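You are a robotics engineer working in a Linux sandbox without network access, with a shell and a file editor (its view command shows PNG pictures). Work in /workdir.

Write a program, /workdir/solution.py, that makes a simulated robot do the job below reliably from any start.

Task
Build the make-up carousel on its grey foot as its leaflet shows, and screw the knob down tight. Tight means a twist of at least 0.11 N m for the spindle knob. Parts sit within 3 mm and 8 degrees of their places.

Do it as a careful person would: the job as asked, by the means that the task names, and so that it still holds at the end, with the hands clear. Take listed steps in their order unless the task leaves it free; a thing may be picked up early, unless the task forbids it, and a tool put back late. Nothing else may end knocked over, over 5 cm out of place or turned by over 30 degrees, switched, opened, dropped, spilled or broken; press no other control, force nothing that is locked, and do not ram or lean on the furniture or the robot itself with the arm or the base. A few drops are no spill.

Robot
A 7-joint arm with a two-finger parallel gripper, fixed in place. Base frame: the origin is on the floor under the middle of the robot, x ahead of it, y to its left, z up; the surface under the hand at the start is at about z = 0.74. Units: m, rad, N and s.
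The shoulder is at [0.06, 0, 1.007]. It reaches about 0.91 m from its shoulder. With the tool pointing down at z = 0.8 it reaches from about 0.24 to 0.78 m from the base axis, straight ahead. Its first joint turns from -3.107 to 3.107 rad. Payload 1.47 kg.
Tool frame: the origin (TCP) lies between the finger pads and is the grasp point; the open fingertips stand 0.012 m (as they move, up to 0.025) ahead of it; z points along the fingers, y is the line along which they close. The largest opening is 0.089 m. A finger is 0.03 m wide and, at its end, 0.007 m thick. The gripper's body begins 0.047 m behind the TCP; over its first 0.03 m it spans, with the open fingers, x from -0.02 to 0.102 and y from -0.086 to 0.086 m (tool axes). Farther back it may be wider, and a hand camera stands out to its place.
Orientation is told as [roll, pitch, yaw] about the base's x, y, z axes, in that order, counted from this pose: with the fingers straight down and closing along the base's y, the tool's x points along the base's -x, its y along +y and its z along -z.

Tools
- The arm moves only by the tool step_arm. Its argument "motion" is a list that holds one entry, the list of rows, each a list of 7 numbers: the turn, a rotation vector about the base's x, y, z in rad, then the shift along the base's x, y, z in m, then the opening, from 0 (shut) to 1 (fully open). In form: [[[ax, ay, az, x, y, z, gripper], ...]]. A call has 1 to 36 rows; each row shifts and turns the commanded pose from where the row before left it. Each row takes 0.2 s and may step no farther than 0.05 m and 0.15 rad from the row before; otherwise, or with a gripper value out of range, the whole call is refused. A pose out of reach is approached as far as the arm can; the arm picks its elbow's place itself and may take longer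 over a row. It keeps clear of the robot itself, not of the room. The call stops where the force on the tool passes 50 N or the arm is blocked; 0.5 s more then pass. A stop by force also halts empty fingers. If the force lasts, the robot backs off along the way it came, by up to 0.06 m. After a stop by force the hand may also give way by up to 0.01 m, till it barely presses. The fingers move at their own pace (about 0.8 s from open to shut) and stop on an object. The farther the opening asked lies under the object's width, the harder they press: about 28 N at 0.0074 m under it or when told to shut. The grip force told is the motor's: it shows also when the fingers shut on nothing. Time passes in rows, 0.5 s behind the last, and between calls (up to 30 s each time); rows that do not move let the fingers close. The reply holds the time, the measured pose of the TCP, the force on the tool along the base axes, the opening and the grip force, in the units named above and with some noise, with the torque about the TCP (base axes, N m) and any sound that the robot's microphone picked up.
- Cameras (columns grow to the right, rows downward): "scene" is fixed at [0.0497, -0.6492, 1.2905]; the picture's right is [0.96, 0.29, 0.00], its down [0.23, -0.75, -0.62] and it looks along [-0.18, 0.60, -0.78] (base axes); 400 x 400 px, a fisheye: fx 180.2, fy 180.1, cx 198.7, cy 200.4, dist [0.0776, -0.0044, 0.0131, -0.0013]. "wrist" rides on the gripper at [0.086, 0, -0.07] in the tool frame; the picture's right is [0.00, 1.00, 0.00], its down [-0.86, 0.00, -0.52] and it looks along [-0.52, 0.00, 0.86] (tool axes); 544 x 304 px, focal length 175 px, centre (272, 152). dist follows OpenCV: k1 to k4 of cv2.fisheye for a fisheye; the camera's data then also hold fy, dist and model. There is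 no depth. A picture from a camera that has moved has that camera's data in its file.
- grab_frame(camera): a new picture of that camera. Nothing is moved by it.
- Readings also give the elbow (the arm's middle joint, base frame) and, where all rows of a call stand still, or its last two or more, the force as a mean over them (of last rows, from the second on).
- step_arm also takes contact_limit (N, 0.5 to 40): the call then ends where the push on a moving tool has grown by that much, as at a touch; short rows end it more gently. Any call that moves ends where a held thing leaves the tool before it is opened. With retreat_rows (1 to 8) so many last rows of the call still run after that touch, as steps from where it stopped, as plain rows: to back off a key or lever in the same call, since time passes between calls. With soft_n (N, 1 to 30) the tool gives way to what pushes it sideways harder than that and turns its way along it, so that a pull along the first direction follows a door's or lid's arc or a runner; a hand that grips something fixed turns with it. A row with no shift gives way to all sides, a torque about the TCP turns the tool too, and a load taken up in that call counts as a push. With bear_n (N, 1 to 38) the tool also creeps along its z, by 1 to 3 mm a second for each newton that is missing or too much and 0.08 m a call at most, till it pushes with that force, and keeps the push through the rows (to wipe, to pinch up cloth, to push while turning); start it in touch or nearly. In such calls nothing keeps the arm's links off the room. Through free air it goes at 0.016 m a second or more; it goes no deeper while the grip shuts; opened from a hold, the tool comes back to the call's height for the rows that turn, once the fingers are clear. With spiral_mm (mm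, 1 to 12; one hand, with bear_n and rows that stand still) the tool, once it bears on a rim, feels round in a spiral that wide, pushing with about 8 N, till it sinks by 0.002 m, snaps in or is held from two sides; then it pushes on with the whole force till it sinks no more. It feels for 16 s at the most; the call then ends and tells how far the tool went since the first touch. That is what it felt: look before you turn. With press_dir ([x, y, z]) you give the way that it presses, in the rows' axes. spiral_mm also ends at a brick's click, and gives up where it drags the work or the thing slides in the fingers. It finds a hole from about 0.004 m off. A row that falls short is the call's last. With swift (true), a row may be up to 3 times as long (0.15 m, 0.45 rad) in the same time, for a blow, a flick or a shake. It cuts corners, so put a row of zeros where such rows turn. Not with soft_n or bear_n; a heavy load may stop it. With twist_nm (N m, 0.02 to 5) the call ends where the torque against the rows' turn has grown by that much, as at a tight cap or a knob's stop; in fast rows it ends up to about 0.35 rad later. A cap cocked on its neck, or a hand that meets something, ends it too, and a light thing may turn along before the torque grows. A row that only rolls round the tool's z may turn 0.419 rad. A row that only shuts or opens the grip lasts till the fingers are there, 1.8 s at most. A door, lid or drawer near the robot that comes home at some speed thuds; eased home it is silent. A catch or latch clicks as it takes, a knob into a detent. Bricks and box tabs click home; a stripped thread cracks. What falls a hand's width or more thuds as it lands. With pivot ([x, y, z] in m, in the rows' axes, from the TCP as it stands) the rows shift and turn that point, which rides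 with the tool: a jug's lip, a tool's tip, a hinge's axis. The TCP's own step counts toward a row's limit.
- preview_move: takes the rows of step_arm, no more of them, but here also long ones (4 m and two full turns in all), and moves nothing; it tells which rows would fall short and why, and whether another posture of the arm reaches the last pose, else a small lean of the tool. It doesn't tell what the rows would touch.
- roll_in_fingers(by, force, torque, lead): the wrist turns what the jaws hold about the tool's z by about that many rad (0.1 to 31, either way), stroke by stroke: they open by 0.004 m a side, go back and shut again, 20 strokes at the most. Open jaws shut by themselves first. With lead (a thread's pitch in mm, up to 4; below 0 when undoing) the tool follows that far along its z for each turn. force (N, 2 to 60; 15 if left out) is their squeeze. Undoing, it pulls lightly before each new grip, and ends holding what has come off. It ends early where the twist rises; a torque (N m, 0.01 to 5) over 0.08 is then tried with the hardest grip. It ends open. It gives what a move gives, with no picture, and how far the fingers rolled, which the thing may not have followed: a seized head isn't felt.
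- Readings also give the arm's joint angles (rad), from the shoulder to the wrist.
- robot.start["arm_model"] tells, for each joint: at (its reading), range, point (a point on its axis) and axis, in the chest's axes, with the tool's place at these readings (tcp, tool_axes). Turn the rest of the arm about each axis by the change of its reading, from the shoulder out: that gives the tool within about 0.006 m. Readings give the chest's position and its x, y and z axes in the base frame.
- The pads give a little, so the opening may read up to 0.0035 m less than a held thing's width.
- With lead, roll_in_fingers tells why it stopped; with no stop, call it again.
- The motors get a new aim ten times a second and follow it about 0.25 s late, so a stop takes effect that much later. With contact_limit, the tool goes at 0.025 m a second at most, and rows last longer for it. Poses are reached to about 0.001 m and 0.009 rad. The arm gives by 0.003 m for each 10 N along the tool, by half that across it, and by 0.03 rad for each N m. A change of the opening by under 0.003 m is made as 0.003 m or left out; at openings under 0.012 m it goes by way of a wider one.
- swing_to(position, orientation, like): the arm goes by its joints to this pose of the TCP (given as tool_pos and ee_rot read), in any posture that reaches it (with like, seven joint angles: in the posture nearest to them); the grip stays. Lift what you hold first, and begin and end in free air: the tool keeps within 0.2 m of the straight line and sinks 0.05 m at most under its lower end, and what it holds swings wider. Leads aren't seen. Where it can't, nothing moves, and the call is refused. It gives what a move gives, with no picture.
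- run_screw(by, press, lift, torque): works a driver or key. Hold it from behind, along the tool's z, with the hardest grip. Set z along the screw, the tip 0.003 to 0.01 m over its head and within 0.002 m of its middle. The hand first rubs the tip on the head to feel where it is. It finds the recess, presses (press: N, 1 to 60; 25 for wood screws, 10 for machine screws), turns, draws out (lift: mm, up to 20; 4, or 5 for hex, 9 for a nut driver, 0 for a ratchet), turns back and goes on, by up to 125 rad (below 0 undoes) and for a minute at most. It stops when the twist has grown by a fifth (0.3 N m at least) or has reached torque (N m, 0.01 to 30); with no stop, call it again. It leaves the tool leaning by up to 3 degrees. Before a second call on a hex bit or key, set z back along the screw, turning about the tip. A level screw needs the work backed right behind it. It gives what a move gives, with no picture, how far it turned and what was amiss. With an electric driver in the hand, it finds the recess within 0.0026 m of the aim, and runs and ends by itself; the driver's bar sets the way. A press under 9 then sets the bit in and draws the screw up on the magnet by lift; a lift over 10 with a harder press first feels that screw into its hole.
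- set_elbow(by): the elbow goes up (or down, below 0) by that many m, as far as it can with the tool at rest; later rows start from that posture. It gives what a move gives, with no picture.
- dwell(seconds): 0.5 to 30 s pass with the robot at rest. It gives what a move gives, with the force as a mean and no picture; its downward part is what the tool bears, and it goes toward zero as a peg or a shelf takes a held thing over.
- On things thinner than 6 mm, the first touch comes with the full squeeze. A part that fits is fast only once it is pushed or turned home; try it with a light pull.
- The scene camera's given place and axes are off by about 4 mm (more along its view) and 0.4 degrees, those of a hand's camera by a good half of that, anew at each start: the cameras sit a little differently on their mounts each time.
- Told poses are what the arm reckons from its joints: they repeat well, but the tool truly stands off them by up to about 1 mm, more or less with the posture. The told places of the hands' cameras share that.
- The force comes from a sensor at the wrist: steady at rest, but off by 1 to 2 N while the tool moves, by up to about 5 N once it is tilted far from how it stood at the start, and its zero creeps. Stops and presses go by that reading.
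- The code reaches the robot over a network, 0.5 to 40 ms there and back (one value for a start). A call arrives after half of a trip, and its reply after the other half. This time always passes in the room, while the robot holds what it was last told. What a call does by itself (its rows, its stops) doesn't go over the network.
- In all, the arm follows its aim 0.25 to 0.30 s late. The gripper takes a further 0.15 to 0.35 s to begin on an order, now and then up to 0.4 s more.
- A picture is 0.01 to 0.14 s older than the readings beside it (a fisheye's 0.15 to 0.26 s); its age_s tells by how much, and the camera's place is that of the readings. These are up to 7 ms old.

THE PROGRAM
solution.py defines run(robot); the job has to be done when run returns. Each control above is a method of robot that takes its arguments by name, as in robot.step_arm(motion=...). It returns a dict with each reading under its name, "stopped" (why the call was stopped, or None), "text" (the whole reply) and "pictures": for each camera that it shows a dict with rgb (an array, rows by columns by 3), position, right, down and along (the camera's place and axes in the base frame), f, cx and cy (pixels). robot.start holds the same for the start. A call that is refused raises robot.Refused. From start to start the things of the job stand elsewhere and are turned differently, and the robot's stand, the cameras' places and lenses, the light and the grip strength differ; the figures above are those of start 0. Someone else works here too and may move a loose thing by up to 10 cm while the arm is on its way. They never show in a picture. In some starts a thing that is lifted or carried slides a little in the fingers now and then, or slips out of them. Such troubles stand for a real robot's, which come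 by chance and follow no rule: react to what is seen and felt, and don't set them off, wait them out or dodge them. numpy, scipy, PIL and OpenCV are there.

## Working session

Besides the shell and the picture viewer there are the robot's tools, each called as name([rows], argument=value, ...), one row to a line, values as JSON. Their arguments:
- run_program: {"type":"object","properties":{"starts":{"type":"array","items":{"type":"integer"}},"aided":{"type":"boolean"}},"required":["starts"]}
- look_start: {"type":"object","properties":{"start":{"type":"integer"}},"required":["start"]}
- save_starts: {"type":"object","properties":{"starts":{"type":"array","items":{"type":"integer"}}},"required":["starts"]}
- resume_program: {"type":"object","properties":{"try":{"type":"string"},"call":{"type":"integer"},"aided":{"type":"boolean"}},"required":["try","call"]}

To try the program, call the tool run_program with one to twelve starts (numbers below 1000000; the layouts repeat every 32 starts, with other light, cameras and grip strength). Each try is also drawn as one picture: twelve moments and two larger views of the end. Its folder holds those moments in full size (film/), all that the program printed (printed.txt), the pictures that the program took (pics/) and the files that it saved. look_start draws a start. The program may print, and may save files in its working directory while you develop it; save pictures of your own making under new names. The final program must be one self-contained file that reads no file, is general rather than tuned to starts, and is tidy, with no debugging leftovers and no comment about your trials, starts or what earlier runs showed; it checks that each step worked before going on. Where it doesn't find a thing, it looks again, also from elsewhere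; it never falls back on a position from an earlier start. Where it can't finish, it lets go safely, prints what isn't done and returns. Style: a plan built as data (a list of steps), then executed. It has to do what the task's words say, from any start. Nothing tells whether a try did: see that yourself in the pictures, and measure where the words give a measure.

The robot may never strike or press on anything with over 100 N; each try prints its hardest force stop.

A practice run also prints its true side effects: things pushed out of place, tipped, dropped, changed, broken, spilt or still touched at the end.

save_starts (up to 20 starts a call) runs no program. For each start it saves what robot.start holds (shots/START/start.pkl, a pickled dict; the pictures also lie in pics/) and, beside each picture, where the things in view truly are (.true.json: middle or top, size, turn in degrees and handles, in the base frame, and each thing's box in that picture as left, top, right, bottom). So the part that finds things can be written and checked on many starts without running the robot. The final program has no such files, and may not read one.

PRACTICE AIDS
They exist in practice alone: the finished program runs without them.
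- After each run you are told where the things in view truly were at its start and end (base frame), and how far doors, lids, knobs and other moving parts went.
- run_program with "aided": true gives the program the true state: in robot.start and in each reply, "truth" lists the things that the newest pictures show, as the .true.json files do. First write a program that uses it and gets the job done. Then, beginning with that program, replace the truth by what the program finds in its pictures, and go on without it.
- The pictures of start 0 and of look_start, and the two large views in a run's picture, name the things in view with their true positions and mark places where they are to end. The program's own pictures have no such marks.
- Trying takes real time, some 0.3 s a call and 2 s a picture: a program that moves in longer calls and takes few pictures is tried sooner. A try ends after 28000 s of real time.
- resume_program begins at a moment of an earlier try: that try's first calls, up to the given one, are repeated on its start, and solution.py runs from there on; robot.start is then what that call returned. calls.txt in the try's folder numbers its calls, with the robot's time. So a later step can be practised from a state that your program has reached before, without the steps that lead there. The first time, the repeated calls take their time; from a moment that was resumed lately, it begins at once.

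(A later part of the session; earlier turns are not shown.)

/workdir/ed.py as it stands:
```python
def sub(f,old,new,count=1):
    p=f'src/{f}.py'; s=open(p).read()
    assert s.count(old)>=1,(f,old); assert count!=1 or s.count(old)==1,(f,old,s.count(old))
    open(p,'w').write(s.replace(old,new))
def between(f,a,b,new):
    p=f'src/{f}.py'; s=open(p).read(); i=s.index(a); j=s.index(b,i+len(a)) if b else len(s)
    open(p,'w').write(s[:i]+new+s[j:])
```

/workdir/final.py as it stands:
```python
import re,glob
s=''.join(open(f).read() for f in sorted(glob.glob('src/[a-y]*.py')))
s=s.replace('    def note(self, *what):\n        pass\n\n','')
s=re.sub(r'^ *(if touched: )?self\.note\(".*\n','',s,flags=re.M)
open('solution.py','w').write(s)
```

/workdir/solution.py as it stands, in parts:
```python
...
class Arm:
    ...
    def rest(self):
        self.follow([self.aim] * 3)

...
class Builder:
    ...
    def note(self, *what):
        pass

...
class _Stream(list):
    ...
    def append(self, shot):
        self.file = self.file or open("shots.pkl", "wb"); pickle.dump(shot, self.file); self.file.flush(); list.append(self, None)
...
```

```bash
cd /workdir && sed -n 360,700p src/g_build.py
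```

```text
            for other in sorted(self.scene.loose, key=lambda other: apart(other.middle, thing.middle)):
                if other is not thing and other.shape not in PLATES and apart(other.middle, thing.middle) < 55 + thing.shape.radius:
                    other_cost, other_tool = self.way_aside(other)
                    if other_cost < cost - 3:
                        self.take(other, other_tool)
                        self.set_down()
                        self.give_up_on(thing, "may have shifted")
            if tool is None:
                self.draw_out(thing)
        self.take(thing, tool)
        return self.set_down()

    def draw_out(self, thing):
        """Brings a part that cannot be gripped toward the open table: the shut fingertips push its propped-up end, or else drag it."""
        arm, room, shift, points = self.arm, self.scene.room(thing), self.scene.way_out(thing), thing.points
        rear, spots, options = points[(points @ shift).argmin()], [], []
        if rear[2] > TABLE + RACK_TOP + 3:
            spots.append((0, np.r_[(rear - 0.6 * shift)[:2], max(rear[2] - 7, TABLE + RACK_TOP + 2)], 1.9 * shift, False))
        for share in (0, 0.35, 0.6, 1.0, 1.2):
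            spot = thing.middle + share * min(thing.shape.radius, 36) * unit(shift)
            spot[2] = points[np.linalg.norm((points - spot)[:, :2], axis=1) < 17, 2].max(initial=TABLE)
            spots.append((12 + 5 * share, spot, shift, True))
        for extra, spot, way, drags in spots:
            for tool in fingertips_on(spot):
                cost = max(room.cost(tool.shifted(share * way), hand_points(0.0), TABLE + 200) for share in (0, 0.5, 1))
                options.append((extra + cost + 4 * (np.pi - tool.tilt), tool, way, drags))
        cost, tool, way, drags = min(options, key=lambda option: option[0])
        self.note("draw", cost, way, drags)
        if cost < np.inf:
            arm.jaws = 0.0
            self.scene.bad_poses.append(tool)
            self.travel(tool.raised(25))
            arm.feel(tool.raised(-10 * drags), 3.0)
            if drags:
                arm.follow(line(arm.aim, arm.aim.shifted(way), 2.0), bear_n=4.0)
            else:
                arm.feel(arm.aim.shifted(way), 6.0, 4.0)
            arm.aim = arm.pose
            arm.go_straight(arm.aim.raised(30), 10.0)

    def make_room(self, step):
        """Moves the parts away that the finished carousel would hem in."""
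        scene = self.scene
        finished = [Thing(later.shape, scene.carousel @ later.seat) for later in PLAN if later.shape in (DISH, DECK)]
        if self.held:
            self.set_down()
        for thing in list(scene.loose):
            if thing.shape in (COLUMN, COLLAR, KNOB, CUP) and apart(thing.pose.p, scene.carousel.p) < 190:
                if self.best_grasp([thing], more=finished)[0] > 3.4 and self.best_grasp([thing])[0] < np.inf:
                    self.set_aside(thing)

    # -------- putting a part in

    def seats(self, step):
        return [self.scene.carousel @ step.seat @ Pose(step.drop * UP, spin(yaw)) for yaw in same_shape_turns(step.shape)]

    def fetch(self, step):
        """Takes a part in a way that also suits its seat; where there is none, it is first stood elsewhere."""
        scene = self.scene
        for thing in list(scene.loose):
            askew, raised = thing.pose.tilt > 0.02, thing.pose.p[2] > TABLE + RACK_FLOOR + 2
            if (askew or raised) and apart(thing.middle, scene.carousel.p) < 115 + thing.shape.radius:
                self.set_aside(thing)
        things = [thing for thing in scene.loose if thing.shape is step.shape]
        if not things:
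            raise Trouble(f"no {step.shape.name} is to be seen")
        styles, seats = STRAIGHT[:1] if step.shape is KNOB else STYLES, self.seats(step)
        upright = [thing for thing in things if thing.pose.tilt <= 0.02]
        _, thing, tool = self.best_grasp(upright, lambda held: seats, styles)
        if tool is None:
            thing = self.set_aside(self.best_grasp(upright)[1] or self.best_grasp(things)[1] or things[0])
            tool = self.best_grasp([thing], lambda held: seats, styles)[2]
        self.take(thing, tool)

    def bring_round(self, step):
        """Gives the carousel a quarter turn, by the part that has the step's seat, where that seat is too far away."""
        arm, scene = self.arm, self.scene
        seat, axis = scene.carousel(step.seat.p), scene.carousel.p
        if step.shape not in (DIVIDER, CUP) or apart(seat, SHOULDER) < max(UPRIGHT_REACH, apart(axis, SHOULDER) + 15):
            return
        handle = next(thing for thing in scene.placed() if thing.shape is (COLUMN if step.shape is DIVIDER else DECK))
        room, grip, angle = scene.room(handle), GRIPS[handle.shape], np.copysign(np.pi / 2, np.cross(axis - SHOULDER, seat - axis)[2])
        tools = [tool.raised(4) for tool in grasps(handle, 0.0)]
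        tools = [tool for tool in tools if all(Posture(self.about_spindle(share * angle, tool).raised(30)).allowed(0) for share in np.linspace(0, 1, 7))]
        if tools:
            tool = min(tools, key=lambda tool: room.grasp_cost(tool, grip))
            arm.jaws = grip.width + grip.play
            self.travel(tool.raised(30))
            if not arm.feel(tool, 5.0, 3.0):
                raise Trouble(f"something is in the way of the fingers at the {handle.shape.name}")
            arm.set_jaws(grip.width - grip.squeeze)
            arm.go([self.about_spindle(share * angle, arm.aim) for share in np.linspace(0, 1, 25)])
            scene.carousel = self.about_spindle(angle, scene.carousel)
            self.open_and_rise(grip)
            self.note("turned round", angle)

    def insert(self, step):
        """Carries the held part over its seat and lowers it in; gives the seat in the carousel's axes and whether it went all the way."""
        arm, scene, shape = self.arm, self.scene, step.shape
        costs = scene.room().seat_costs(self.held, self.seats(step))
        self.note("seat cost", costs.min())
        if costs.min() == np.inf:
            raise Trouble(f"the {shape.name} cannot be put in as it is held")
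        seat = step.seat @ Pose(R=spin(same_shape_turns(shape)[costs.argmin()]))

        def tool(height, out=0.0, across=0.0, yaw=0.0):
            return scene.carousel @ seat @ Pose([out, across, height], spin(yaw)) @ self.held.pose.inverse()

        high, hover = CARRY_HEIGHT + 15 - seat.p[2], max(step.entry, step.drop) + (26 if shape is DIVIDER else 18)
        scene.bad_poses.append(tool(step.drop))
        self.travel(tool(high).shifted(tool(high).R[:, 1] * np.sign(self.held.pose.p[1]) * 1.3 * GRIPS[shape].rim))
        view = self.look()
        self.check_hold(view)
        self.measure_carousel(view)
        arm.go_straight(tool(high))
        for out, across, yaw in step.tries:
            def way(height):
                return tool(height, out + step.out * (height > 25), across, yaw)

            arm.go_straight(way(hover), 30.0)
            self.check_hold(self.look())
            arm.go_straight(way(hover))
            left = self.lower(way, step)
            self.note("lowered", left)
            if left < step.drop + step.doubt:
                scene.bad_poses.pop()
                return seat, left < step.drop + 2.5
            if shape is DIVIDER and left > step.entry + 7:  # it shows only its edge, so the early touch tells that it has slid
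                self.held = self.held.carried_by(arm.pose.inverse() @ arm.pose.raised(step.entry - left))
            arm.follow(line(arm.aim, way(hover), 8.0))
            self.check_opening()
            if step.meets_rim(left):  # that may have tipped it in the fingers
                self.set_down()
                break
        raise Trouble(f"the {shape.name} does not go in")

    def lower(self, way, step):
        """Lowers the part, giving way sideways where it rubs; tells how far it then is above its seat."""
        arm, rested, given = self.arm, self.arm.force, np.zeros(3)
        levels = [level for level in (step.entry - 7, step.entry - 22, 26, 24) if step.drop + 10 < level < step.entry]
        for level in sorted(levels, reverse=True) + [step.drop - 1.0 * (step.drop == 0)]:
            for catch in range(step.shoves):
                reached = arm.feel(way(level).shifted(given), step.push * (1 + 0.35 * catch), 2.0 if level < 12 or level > step.entry - 23 else 4.0)
                arm.rest()
                left, push = arm.pose.p[2] - way(0).p[2], arm.force - rested
                self.note("  level", level, reached, left, push, arm.reply["torque"])
                self.check_opening()
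                if np.hypot(*push[:2]) > 1.0:
                    given += np.clip(0.18 * push, -1, 1) * [1, 1, 0]
                if reached or left < step.drop + 0.8:
                    break
                if left > step.entry - 2.5 or step.meets_rim(left) or catch == step.shoves - 1 or (catch == 2 and left < step.drop + step.doubt):
                    return left
        return left

    def put_in(self, step):
        scene, home = self.scene, False
        if step.shape is COLUMN and not scene.has(COLUMN):  # grooves that point askew to the arm can all be reached
            scene.turn_carousel_to(azimuth(scene.carousel.p) + np.pi / 4)
        if not scene.in_seat(step):
            if self.held and (self.held.shape is not step.shape or scene.room().seat_costs(self.held, self.seats(step)).min() == np.inf):
                self.set_down()
            if not self.held:
                self.bring_round(step)
                self.fetch(step)
            seat, home = self.insert(step)
            if step.shape is KNOB:
                self.start_thread()
            self.let_go()
            scene.built.append(Thing(step.shape, seat))
        self.inspect(step, home)

    def inspect(self, step, home):
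        """Checks that the part sits in its seat, from all sides where there is doubt; if not, it counts as lost."""
        scene, part = self.scene, self.scene.in_seat(step)
        placed = part.carried_by(scene.carousel)
        above = placed.pose.at_height(TABLE + 180).p if step.shape is BALL and apart(placed.middle, SHOULDER) < UPRIGHT_REACH else scene.carousel(200 * UP)
        self.arm.jaws = 70.0
        self.travel(Pose(above, hand_axes(heading_and_lean(self.arm.aim.R)[0])))
        view = self.look()
        self.measure_carousel(view)
        if home and scene.seated(part, [view]):
            return
        if not scene.seated(part, self.look_round(placed.middle, 130, 0.7)):
            scene.built.remove(part)
            scene.lost = placed
            raise Trouble(f"the {step.shape.name} is not in its seat")

    # -------- the knob

    def about_spindle(self, angle, pose):
        axis = Pose(self.scene.carousel.p)
        return axis @ Pose(R=spin(angle)) @ axis.inverse() @ pose

    def down_the_thread(self, angle):
        return self.about_spindle(-angle, self.arm.aim).raised(-angle * THREAD_PITCH / (2 * np.pi))

    def start_thread(self):
        self.arm.follow([self.down_the_thread(0.1 * k) for k in range(1, 9)], twist_nm=0.08)

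    def screw_down(self, step):
        """Runs the knob down its thread, then tightens it while bearing on it, so that the foot does not turn along."""
        arm, knob, grip = self.arm, self.scene.in_seat(step), GRIPS[KNOB]
        arm.jaws = grip.width + 12
        hold = next(grasps(knob.carried_by(self.scene.carousel), 0.0)).p
        tool = Pose(hold, hand_axes(azimuth(hold) + np.pi))
        self.travel(tool.raised(25))
        arm.go_straight(tool.raised(25))
        if not arm.feel(tool, 5.0):
            raise Trouble("something is in the way of the fingers at the knob")
        for _ in range(6):
            arm.read(self.robot.roll_in_fingers(by=12.0, force=15.0, torque=0.06, lead=THREAD_PITCH))
            arm.aim, arm.jaws = arm.pose, arm.opening
            self.note("rolled", arm.reply["stopped"], arm.reply["fingers rolled"], arm.pose.p, arm.twist)
            knob.pose = knob.pose.at_height(max(step.seat.p[2], knob.pose.p[2] - arm.reply["fingers rolled"] * THREAD_PITCH / (2 * np.pi)))
            if arm.reply["stopped"]:
                break
        arm.go_straight(Pose(arm.aim.p, tool.R))
        slack = arm.reply["torque"][2]
        arm.set_jaws(grip.width - grip.squeeze)
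        self.note("gripped knob", arm.opening, arm.force, arm.reply["torque"])
        twists = [0.0]
        for _ in range(16):
            arm.follow([self.down_the_thread(0.01 * min(k, 5)) for k in range(1, 9)], bear_n=14.0)
            arm.aim = arm.pose
            twists.append(arm.reply["torque"][2] - slack)
            self.note("turned", arm.reply["stopped"], arm.twist, arm.force, arm.reply["torque"], arm.pose.p)
            if twists[-1] > 0.24 or min(twists[-2:]) > 0.155:
                break
        else:
            raise Trouble("the knob does not get tight")
        print(f"the knob is tight at {twists[-1]:.2f} N m")
        self.open_and_rise(grip)
        knob.pose = step.seat
        self.inspect(step, True)

    # -------- when a step fails

    def recover(self, failures):
        """Gets clear of the work and looks at everything anew."""
        arm, scene = self.arm, self.scene
        arm.aim = arm.pose
        if self.held and not self.holds():
            self.note("LOST", self.held, arm.pose, self.look())
            scene.lost, self.held = self.held.carried_by(arm.pose), None
        if not self.held:
            arm.set_jaws(min(FULL_OPENING, max(arm.jaws, arm.opening + 10)))
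        arm.follow(line(arm.aim, arm.aim.raised(40), 8.0))
        if self.held and failures % 2 == 0:
            self.set_down()
        if self.held:
            views = []
            for angle in (np.pi, 1.4 * np.pi):
                self.travel(Pose(scene.carousel.p + 290 * UP, hand_axes(azimuth(scene.carousel.p) + angle)))
                views.append(self.look())
            scene.find_carousel(views)
        elif scene.ground is not None:
            self.seek_lost()
            views = self.survey()
            self.seek_lost()
            for shape in filter(scene.missing, KIT):
                self.seek(shape, views, scene.carousel.p, 700)

    def carry_out(self, step):
        self.note("STEP", step.title)
        for failures in range(ATTEMPTS):
            try:
                if failures:
                    self.recover(failures)
                step.action(self, step)
                return True
            except (Trouble, self.robot.Refused) as trouble:
                self.note("TROUBLE", trouble)
                reason = trouble
        print(f"gave up, as {reason}")
        return False

    def retire(self):
        """Puts down what the hand still holds and takes the hand well away from the work."""
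        arm = self.arm
        arm.aim = arm.pose
        with suppress(Trouble, self.robot.Refused):
            if self.held and self.holds():
                self.set_down()
        with suppress(Trouble, self.robot.Refused):
            if self.held and self.holds():
                arm.feel(arm.aim.at_height(TABLE), 3.0, 4.0)
                self.let_go()
        with suppress(self.robot.Refused):
            arm.follow(line(arm.aim, arm.aim.at_height(max(arm.aim.p[2], SURVEY_HEIGHT))))


class Step(NamedTuple):
    title: str
    action: Callable
    shape: Shape = None
    seat: Pose = None  # the part's place in the carousel's axes
    entry: float = 0.0  # how far above its seat the part first meets something
    push: float = 6.0  # the force at which lowering stops, N
    shoves: int = 6  # how often it is pushed on, a little harder each time
    doubt: float = 2.5  # a part that stands firm no higher than this above its seat is let go and looked at
    drop: float = 0.0  # how far above its seat it is let go
    out: float = 0.0  # how far outward it is held while it enters
    tries: tuple = ((0, 0, 0), (0, 0, 0), (1.6, 0, 0), (-1.6, 0, 0), (0, 1.6, 0), (0, -1.6, 0))  # shifts and turns to try, in this order

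    def meets_rim(self, level):
        """Whether the part is a divider that may stand on the dish's rim at this height above its seat."""
        return self.shape is DIVIDER and self.doubt <= level < 23


SIDEWAYS = tuple((0, across, 0) for across in (0, 0.8, -0.8, 0, 1.6, -1.6, 2.4, -2.4))
ROUND_ABOUT = tuple((*(min(k, 1 + k / 6) * 0.6 * toward(2.4 * k)[:2]), 0.08 * (k % 3 - 1) * (k > 0)) for k in range(12))
PLAN = [
    Step("find the foot", Builder.find_foot),
    Step("find the parts", Builder.take_stock),
    Step("make room round the foot", Builder.make_room),
    *[Step(f"ball {k + 1} into its seat", Builder.put_in, BALL, seat, push=4, doubt=6, drop=11.5) for k, seat in enumerate(round_the_axis(SEAT_CIRCLE, 12, range(0, 360, 60)))],
    Step("dish over the spindle", Builder.put_in, DISH, Pose(28 * UP), entry=116, push=8, doubt=12),
    Step("column over the spindle", Builder.put_in, COLUMN, Pose(32 * UP), entry=112, push=7, doubt=16),
    *[Step(f"divider {k + 1} into its groove", Builder.put_in, DIVIDER, seat, entry=85.4, push=5, doubt=16, out=1.3, tries=SIDEWAYS)
      for k, seat in enumerate(round_the_axis(45.7, 32, (0, 270, 90, 180)))],
    Step("deck onto the column", Builder.put_in, DECK, Pose(117 * UP), entry=27, push=5),
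    Step("collar over the spindle", Builder.put_in, COLLAR, Pose(123 * UP), entry=21, push=4, shoves=2, doubt=5, tries=ROUND_ABOUT),
    Step("knob onto the spindle", Builder.put_in, KNOB, Pose(141.3 * UP), entry=3, push=5, doubt=2),
    Step("screw the knob down tight", Builder.screw_down, KNOB, Pose(134 * UP)),
    *[Step(f"cup {k + 1} into its hole", Builder.put_in, CUP, seat, entry=20, push=2.5, shoves=2, doubt=2, drop=7, tries=ROUND_ABOUT)
      for k, seat in enumerate(round_the_axis(HOLE_CIRCLE, 101.5, range(45, 360, 90)))],
]


def run(robot):
    builder, steps = Builder(robot), list(PLAN)
    while steps and builder.carry_out(steps[0]):
        steps.pop(0)
    builder.retire()
    for step in steps:
        print("not done:", step.title)
```

```bash
cd /workdir && ls runs | tail -13 && for d in runs/075_*; do echo $d; grep -h -E "rolled|gripped knob|turned " $d/log.txt | tail -7 | cut -c1-170; done | head -70
```

```text
074_start408
075_start1006
075_start1025
075_start1045
075_start1055
075_start1063
075_start1077
075_start1091
075_start1102
075_start1186
075_start1194
075_start1217
075_start1239
runs/075_start1006
[1172 #124 c654] turned None 2.95 [-5.94  3.95 14.16] [0.23, 0.13, 0.14] [ 392.4  -102.2   910.42]
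[1174 #124 c655] turned None 2.90 [-4.35  2.44 14.31] [0.19, 0.06, 0.17] [ 392.5  -102.3   910.32]
[1176 #124 c656] turned None 2.85 [-4.12  3.03 13.82] [0.11, 0.03, 0.16] [ 392.7  -102.3   910.12]
[1178 #124 c657] turned None 2.80 [-4.38  2.71 13.94] [0.13, 0.08, 0.07] [ 393.   -102.6   909.92]
[1180 #124 c658] turned None 2.75 [-2.91  0.61 13.76] [0.2, 0.06, 0.15] [ 393.2  -102.8   909.62]
[1182 #124 c659] turned None 2.70 [-3.49  0.84 14.14] [0.09, 0.0, 0.18] [ 393.3  -102.9   909.62]
[1184 #124 c660] turned None 2.65 [-2.68  1.15 13.89] [0.1, 0.11, 0.18] [ 393.3  -102.9   909.52]
runs/075_start1025
[1008 #92 c526] turned None 2.99 [-3.31 -0.73 13.95] [-0.03, 0.09, 0.02] [ 478.6  -125.3   902.64]
[1010 #92 c527] turned None 2.95 [-3.22 -0.7  13.7 ] [-0.06, 0.07, 0.09] [ 478.6  -125.5   902.14]
[1013 #92 c528] turned None 2.90 [-2.91 -0.77 13.52] [0.0, 0.1, 0.13] [ 478.9  -125.7   901.54]
[1015 #92 c529] turned None 2.85 [-3.41 -0.74 13.96] [-0.03, 0.08, 0.14] [ 479.   -125.9   900.94]
[1017 #92 c530] turned None 2.80 [-3.46 -0.55 13.99] [-0.04, 0.07, 0.16] [ 479.   -126.    900.64]
[1019 #92 c531] turned None 2.76 [-2.62 -1.99 14.16] [-0.06, 0.08, 0.17] [ 479.   -126.1   900.44]
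[1022 #92 c532] turned None 2.70 [-2.56 -2.22 14.04] [-0.02, 0.14, 0.19] [ 478.8  -126.2   900.04]
runs/075_start1045
[1254 #129 c674] rolled the twist at the wrist rose to the torque asked for 0.37 [ 389.1  -130.6   912.58] 1.13
[1260 #129 c676] gripped knob 29.10 [-0.43  3.06 -0.49] [-0.1, -0.14, -0.02]
[1262 #129 c677] turned None 3.09 [-7.23  4.64 13.75] [-0.01, 0.04, 0.14] [ 389.5  -130.2   912.78]
[1264 #129 c678] turned None 3.05 [-6.87  5.21 14.22] [-0.08, 0.06, 0.14] [ 389.5  -130.2   912.78]
[1266 #129 c679] turned None 3.00 [-6.6   5.16 13.86] [-0.01, 0.08, 0.17] [ 389.6  -130.2   912.78]
[1268 #129 c680] turned None 2.95 [-6.84  4.95 13.79] [-0.04, 0.04, 0.2] [ 389.6  -130.2   912.78]
[1270 #129 c681] turned None 2.90 [-5.32  4.79 14.23] [-0.07, 0.03, 0.22] [ 389.7  -130.2   912.68]
runs/075_start1055
[1046 #98 c552] turned None 2.94 [-1.77 -3.16 14.19] [-0.21, 0.05, 0.09] [280.4  470.4  909.02]
[1049 #98 c553] turned None 2.90 [-2.13 -3.1  13.72] [-0.17, 0.0, 0.14] [280.5  470.4  909.02]
[1051 #98 c554] turned None 2.84 [-2.06 -3.13 14.  ] [-0.19, 0.04, 0.12] [280.6  470.6  908.62]
[1053 #98 c555] turned None 2.79 [-1.77 -3.27 14.03] [-0.19, 0.08, -0.04] [280.7  470.9  907.72]
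[1055 #98 c556] turned None 2.75 [-0.48 -2.54 13.64] [-0.18, 0.05, 0.12] [280.9  471.   907.22]
[1057 #98 c557] turned None 2.70 [-0.4  -2.52 14.13] [-0.2, 0.03, 0.17] [281.   470.9  907.02]
[1060 #98 c558] turned None 2.65 [-0.83 -2.34 13.97] [-0.2, 0.04, 0.18] [281.   470.9  906.92]
runs/075_start1063
[1213 #123 c655] turned None 3.05 [-3.47 -4.86 13.27] [-0.14, -0.04, 0.11] [217.7  432.1  907.76]
[1215 #123 c656] turned None 2.99 [-2.56 -3.97 14.25] [-0.09, -0.1, 0.0] [217.9  432.4  907.36]
[1217 #123 c657] turned None 2.95 [-2.25 -3.79 13.7 ] [-0.12, -0.07, 0.11] [218.   432.5  907.26]
[1219 #123 c658] turned None 2.90 [-2.31 -4.03 14.  ] [-0.13, -0.08, 0.14] [218.2  432.7  907.26]
[1221 #123 c659] turned None 2.85 [-2.29 -3.89 14.  ] [-0.1, -0.07, 0.16] [218.3  432.8  907.16]
[1224 #123 c660] turned None 2.80 [-2.42 -4.14 14.42] [-0.14, -0.08, 0.18] [218.4  432.9  907.16]
[1226 #123 c661] turned None 2.75 [-2.55 -4.07 14.16] [-0.13, -0.05, 0.2] [218.4  432.9  907.06]
runs/075_start1077
[1347 #149 c737] rolled the twist at the wrist rose to the torque asked for 0.54 [ 389.8  -130.1   911.53] 2.13
[1352 #149 c739] gripped knob 29.10 [-0.69  0.56  0.67] [-0.16, -0.07, 0.0]
[1354 #149 c740] turned None 3.09 [-6.58  3.79 14.05] [-0.08, 0.09, 0.09] [ 390.1  -130.4   911.03]
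[1356 #149 c741] turned None 3.05 [-6.4   3.99 13.98] [-0.06, 0.09, 0.11] [ 390.1  -130.4   910.93]
[1358 #149 c742] turned None 2.99 [-6.44  3.66 13.83] [-0.04, 0.09, 0.13] [ 390.2  -130.4   910.93]
[1360 #149 c743] turned None 2.94 [-6.48  3.2  13.48] [-0.06, 0.08, 0.17] [ 390.2  -130.4   910.93]
[1363 #149 c744] turned None 2.90 [-6.56  3.36 14.08] [-0.1, 0.18, 0.18] [ 390.1  -130.4   910.83]
runs/075_start1091
[1106 #115 c600] turned None 3.05 [ 0.47 -5.04 14.  ] [-0.23, 0.06, 0.03] [112.3  526.5  908.02]
[1108 #115 c601] turned None 3.00 [ 0.5  -5.76 14.21] [-0.18, 0.05, 0.04] [112.3  526.7  907.92]
[1110 #115 c602] turned None 2.95 [ 0.65 -5.94 14.1 ] [-0.25, 0.04, 0.06] [112.3  526.7  907.72]
[1112 #115 c603] turned None 2.90 [ 1.01 -6.08 14.12] [-0.24, 0.11, 0.09] [112.4  526.8  907.62]
[1115 #115 c604] turned None 2.85 [ 0.62 -5.16 13.47] [-0.16, 0.04, 0.12] [112.4  526.8  907.52]
[1117 #115 c605] turned None 2.80 [ 1.19 -4.24 12.97] [-0.15, 0.05, 0.14] [112.5  526.9  907.42]
[1119 #115 c606] turned None 2.75 [ 1.38 -4.27 13.66] [-0.12, -0.01, 0.17] [112.5  526.9  907.42]
runs/075_start1102
[1126 #111 c604] turned None 2.99 [-2.98  4.48 13.66] [-0.02, 0.08, 0.07] [ 379.6  -156.3   907.71]
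[1128 #111 c605] turned None 2.95 [-3.07  4.61 13.72] [0.03, 0.09, 0.07] [ 379.6  -156.3   907.41]
[1130 #111 c606] turned None 2.89 [-2.77  4.81 13.68] [0.02, 0.15, 0.12] [ 379.7  -156.4   907.21]
[1133 #111 c607] turned None 2.84 [-2.98  4.81 13.71] [-0.04, 0.12, 0.14] [ 379.7  -156.6   907.11]
[1135 #111 c608] turned None 2.80 [-2.95  4.4  13.8 ] [0.02, 0.1, 0.14] [ 379.8  -156.7   906.91]
[1137 #111 c609] turned None 2.74 [-3.    4.2  13.72] [0.0, 0.11, 0.16] [ 379.8  -156.8   906.71]
[1139 #111 c610] turned None 2.70 [-1.69  2.77 13.69] [-0.05, 0.14, 0.18] [ 379.8  -156.8   906.51]
runs/075_start1186
[1066 #94 c544] turned None 2.89 [-2.34 -2.64 14.26] [-0.13, -0.03, 0.05] [522.2 416.5 907.1]
[1068 #94 c545] turned None 2.85 [-2.14 -2.46 14.01] [-0.1, -0.03, 0.1] [522.3 416.6 906.9]
[1070 #94 c546] turned None 2.80 [-2.38 -2.02 13.97] [-0.13, 0.0, 0.11] [522.4 416.6 906.5]
[1073 #94 c547] turned None 2.75 [-2.27 -1.62 13.75] [-0.14, -0.02, 0.12] [522.5 416.6 906.4]
[1075 #94 c548] turned None 2.70 [-2.24 -2.51 14.05] [-0.14, 0.01, 0.11] [522.5 416.6 906.2]
```

```bash
cd /workdir; cat src/b_arm.py
```

```text
# ---------------------------------------------------------------- the arm

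ROW_SHIFT, ROW_TURN, MOST_ROWS = 45.0, 0.14, 36
UPPER_ARM, FOREARM, FOREARM_KINK, WRIST_OFFSET, HAND_LENGTH = 297.7, 351.2, 0.222, 76.0, 247.0
ARM_REACH, ARM_FOLDED, MOST_FOREARM_ROLL, MOST_HAND_ROLL = 640.0, 100.0, 1.9, 2.95


class Posture:
    """How the arm stands at a tool pose while its elbow is up."""

    def __init__(self, pose):
        along = pose.R[:, 2]
        back = pose.p - HAND_LENGTH * along
        forearm = toward(azimuth(back))
        for _ in range(3):
            self.wrist = back - WRIST_OFFSET * unit(forearm - (forearm @ along) * along)
            distance, side = np.linalg.norm(self.wrist - SHOULDER), azimuth(self.wrist)
            bend = np.arccos(min(1.0, (FOREARM ** 2 + distance ** 2 - UPPER_ARM ** 2) / (2 * FOREARM * distance)))
            dip = bend + FOREARM_KINK - np.arcsin((self.wrist - SHOULDER)[2] / distance)
            forearm = np.cos(dip) * toward(side) - np.sin(dip) * UP
        across = toward(side + np.pi / 2)
        self.forearm_roll = np.arctan2(along @ across, along @ (-np.sin(dip) * toward(side) - np.cos(dip) * UP))
        self.hand_roll = -bearing(forearm @ pose.R)
        self.spare = min(ARM_REACH - distance, (self.wrist - SHOULDER) @ toward(azimuth(pose.p)) - ARM_FOLDED)

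    def allowed(self, spare):
        return self.spare > spare and abs(self.forearm_roll) < MOST_FOREARM_ROLL and abs(self.hand_roll) < MOST_HAND_ROLL


def line(start, goal, stride=ROW_SHIFT):
    """Poses on the straight way from start to goal, one for each row."""
    angle = np.linalg.norm(turn_vector(goal.R @ start.R.T))
    count = int(max(1, np.ceil(np.linalg.norm(goal.p - start.p) / stride), np.ceil(angle / ROW_TURN)))
    return [start.between(goal, (k + 1) / count) for k in range(count)]


def twist(pose, hand_roll=None):
    """The camera's heading against the arm's, from about 0 to 2 pi; the last joint's range ends at both."""
    by_joint = np.pi - (Posture(pose).hand_roll if hand_roll is None else hand_roll)
    return by_joint + wrap(heading_and_lean(pose.R)[0] - azimuth(pose.p) - by_joint)


def polar(radius, side, z, R):
    return Pose(SHOULDER * [1, 1, 0] + radius * toward(side) + z * UP, R)


def arc(start, goal, first_twist):
    """Poses on a way round the shoulder on which the last joint stays within its range."""
    first, last = [np.r_[apart(pose.p, SHOULDER), azimuth(pose.p), pose.p[2], angle, spin(-azimuth(pose.p)) @ heading_and_lean(pose.R)[1]]
                   for pose, angle in ((start, first_twist), (goal, twist(goal)))]
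    poses = [start]
    count = int(1 + max(abs(last - first) / [40, 40 / max(first[0], last[0]), 40, 0.12, 0.12, 0.12, 0.12]))
    for k in range(count):
        radius, side, z, angle, *lean = first + (k + 1) / count * (last - first)
        poses += line(poses[-1], polar(radius, side, z, turn(spin(side) @ lean) @ hand_axes(side + angle)))
    return poses[1:]


def is_passable(way):
    """Whether the arm can follow the poses without a joint coming to its end."""
    postures = [Posture(pose) for pose in way]
    return (all(posture.spare > -6 and abs(posture.forearm_roll) < MOST_FOREARM_ROLL + 0.2 for posture in postures[1:-1])
            and postures[-1].spare > -14 and np.abs(np.diff([posture.hand_roll for posture in postures[2:]])).max(initial=0) < np.pi)


class Arm:
    """Moves the tool and keeps track of its commanded pose (aim) and its measured pose."""

    def __init__(self, robot):
        self.robot, self.lift = robot, 0.0  # lift: how much higher the tool stands than it is told
        self.read(robot.start)
        self.aim, self.jaws = self.pose, FULL_OPENING

    def read(self, reply):
        self.reply = {**reply, "tool_pos": np.add(reply["tool_pos"], self.lift * UP / 1000)}
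        self.pose = tool_pose(self.reply)
        self.force = np.array(reply.get("mean force", reply["wrist_force"]))
        self.opening = 1000 * reply["opening"]

    @property
    def twist(self):
        return twist(self.aim, self.reply["joint angles"][6])

    def rows(self, poses):
        return [[[*map(float, turn_vector(b.R @ a.R.T)), *map(float, (b.p - a.p) / 1000), self.jaws / FULL_OPENING]
                 for a, b in zip([self.aim, *poses], poses)]]

    def follow(self, poses, **options):
        """Goes through the poses, one a row; tells whether the last one was reached."""
        for first in range(0, len(poses), MOST_ROWS):
            part = poses[first:first + MOST_ROWS]
            self.read(self.robot.step_arm(motion=self.rows(part), **options))
            if "on the row's line" in self.reply["text"]:
                way = part[-1].p - self.aim.p
                self.aim = self.aim.between(part[-1], np.clip((self.pose.p - self.aim.p) @ way / max(way @ way, 1e-9), 0, 1))
                return False
            if self.reply["stopped"] or "out of reach" in self.reply["text"]:
                self.aim = self.pose
                return False
            self.aim = part[-1]
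        return True

    def swing(self, goal):
        """Goes by the joints to the goal, with the elbow up; tells whether the robot agreed to."""
        posture = Posture(goal)
        like = [azimuth(posture.wrist), 0.0, 0.0, 1.9, posture.forearm_roll, 1.2, posture.hand_roll]
        place, angles = goal.raised(-self.lift).p / 1000, Rotation.from_matrix(goal.R @ FINGERS_DOWN).as_euler("xyz")
        try:
            self.read(self.robot.swing_to(position=place.tolist(), orientation=angles.tolist(), like=list(map(float, like))))
        except self.robot.Refused:
            return False
        self.aim = self.pose
        return not self.reply["stopped"]

    def straighten(self):
        """Brings the elbow back up where it has drifted aside; for free air only."""
        if abs(self.reply["joint angles"][2]) > 0.45:
            self.swing(self.aim)

    def go(self, poses, slack=0.0):
        """A move through free air, which may fall short by slack; what the arm then reads corrects the aim a little."""
        if not self.follow(poses + poses[-1:] * 2) and (self.reply["stopped"] or np.linalg.norm(self.pose.p - poses[-1].p) > slack):
            raise Trouble(self.reply["stopped"] or "a pose was out of reach")
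        self.aim = self.aim.between(self.pose, 0.4)

    def go_straight(self, goal, stride=ROW_SHIFT):
        self.go(line(self.aim, goal, stride))

    def feel(self, goal, limit, stride=2.0):
        """A slow, straight move that ends at a touch; tells whether the goal was reached."""
        return self.follow(line(self.aim, goal, stride), contact_limit=limit)

    def rest(self):
        self.follow([self.aim] * 3)

    def correct_height(self, by):
        self.lift, self.aim = self.lift + by, self.aim.raised(by)
        self.rest()

    def set_jaws(self, opening):
        self.jaws = float(opening)
        self.rest()
```

```bash
cd /workdir && python - <<'EOF'
from ed import sub
sub('b_arm', '''    def correct_height(self, by):''', '''    def resting_torque(self):
        """The torque about the vertical, as the mean of several readings at rest."""
        readings = []
        for _ in range(6):
            self.rest()
            readings.append(self.reply["torque"][2])
        return np.mean(readings)

    def correct_height(self, by):''')
sub('g_build', '''        slack = arm.reply["torque"][2]
''', '''        zero = arm.resting_torque()
''')
sub('g_build', '''arm.reply["torque"][2] - slack)''', '''arm.reply["torque"][2] - zero)''')
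sub('g_build', '''self.note("gripped knob", arm.opening,''', '''self.note("gripped knob", zero, arm.opening,''')
EOF
cp -r src src_v13 && python final.py && python -c "import solution" && python unused.py; wc -l solution.py; grep -n -i -E "note\(|debug|truth|open\(|pickle|trial|start [0-9]" solution.py | head
```

```text
unused def run
unused arg find_foot step
unused arg take_stock step
unused arg make_room step
2112 solution.py
```

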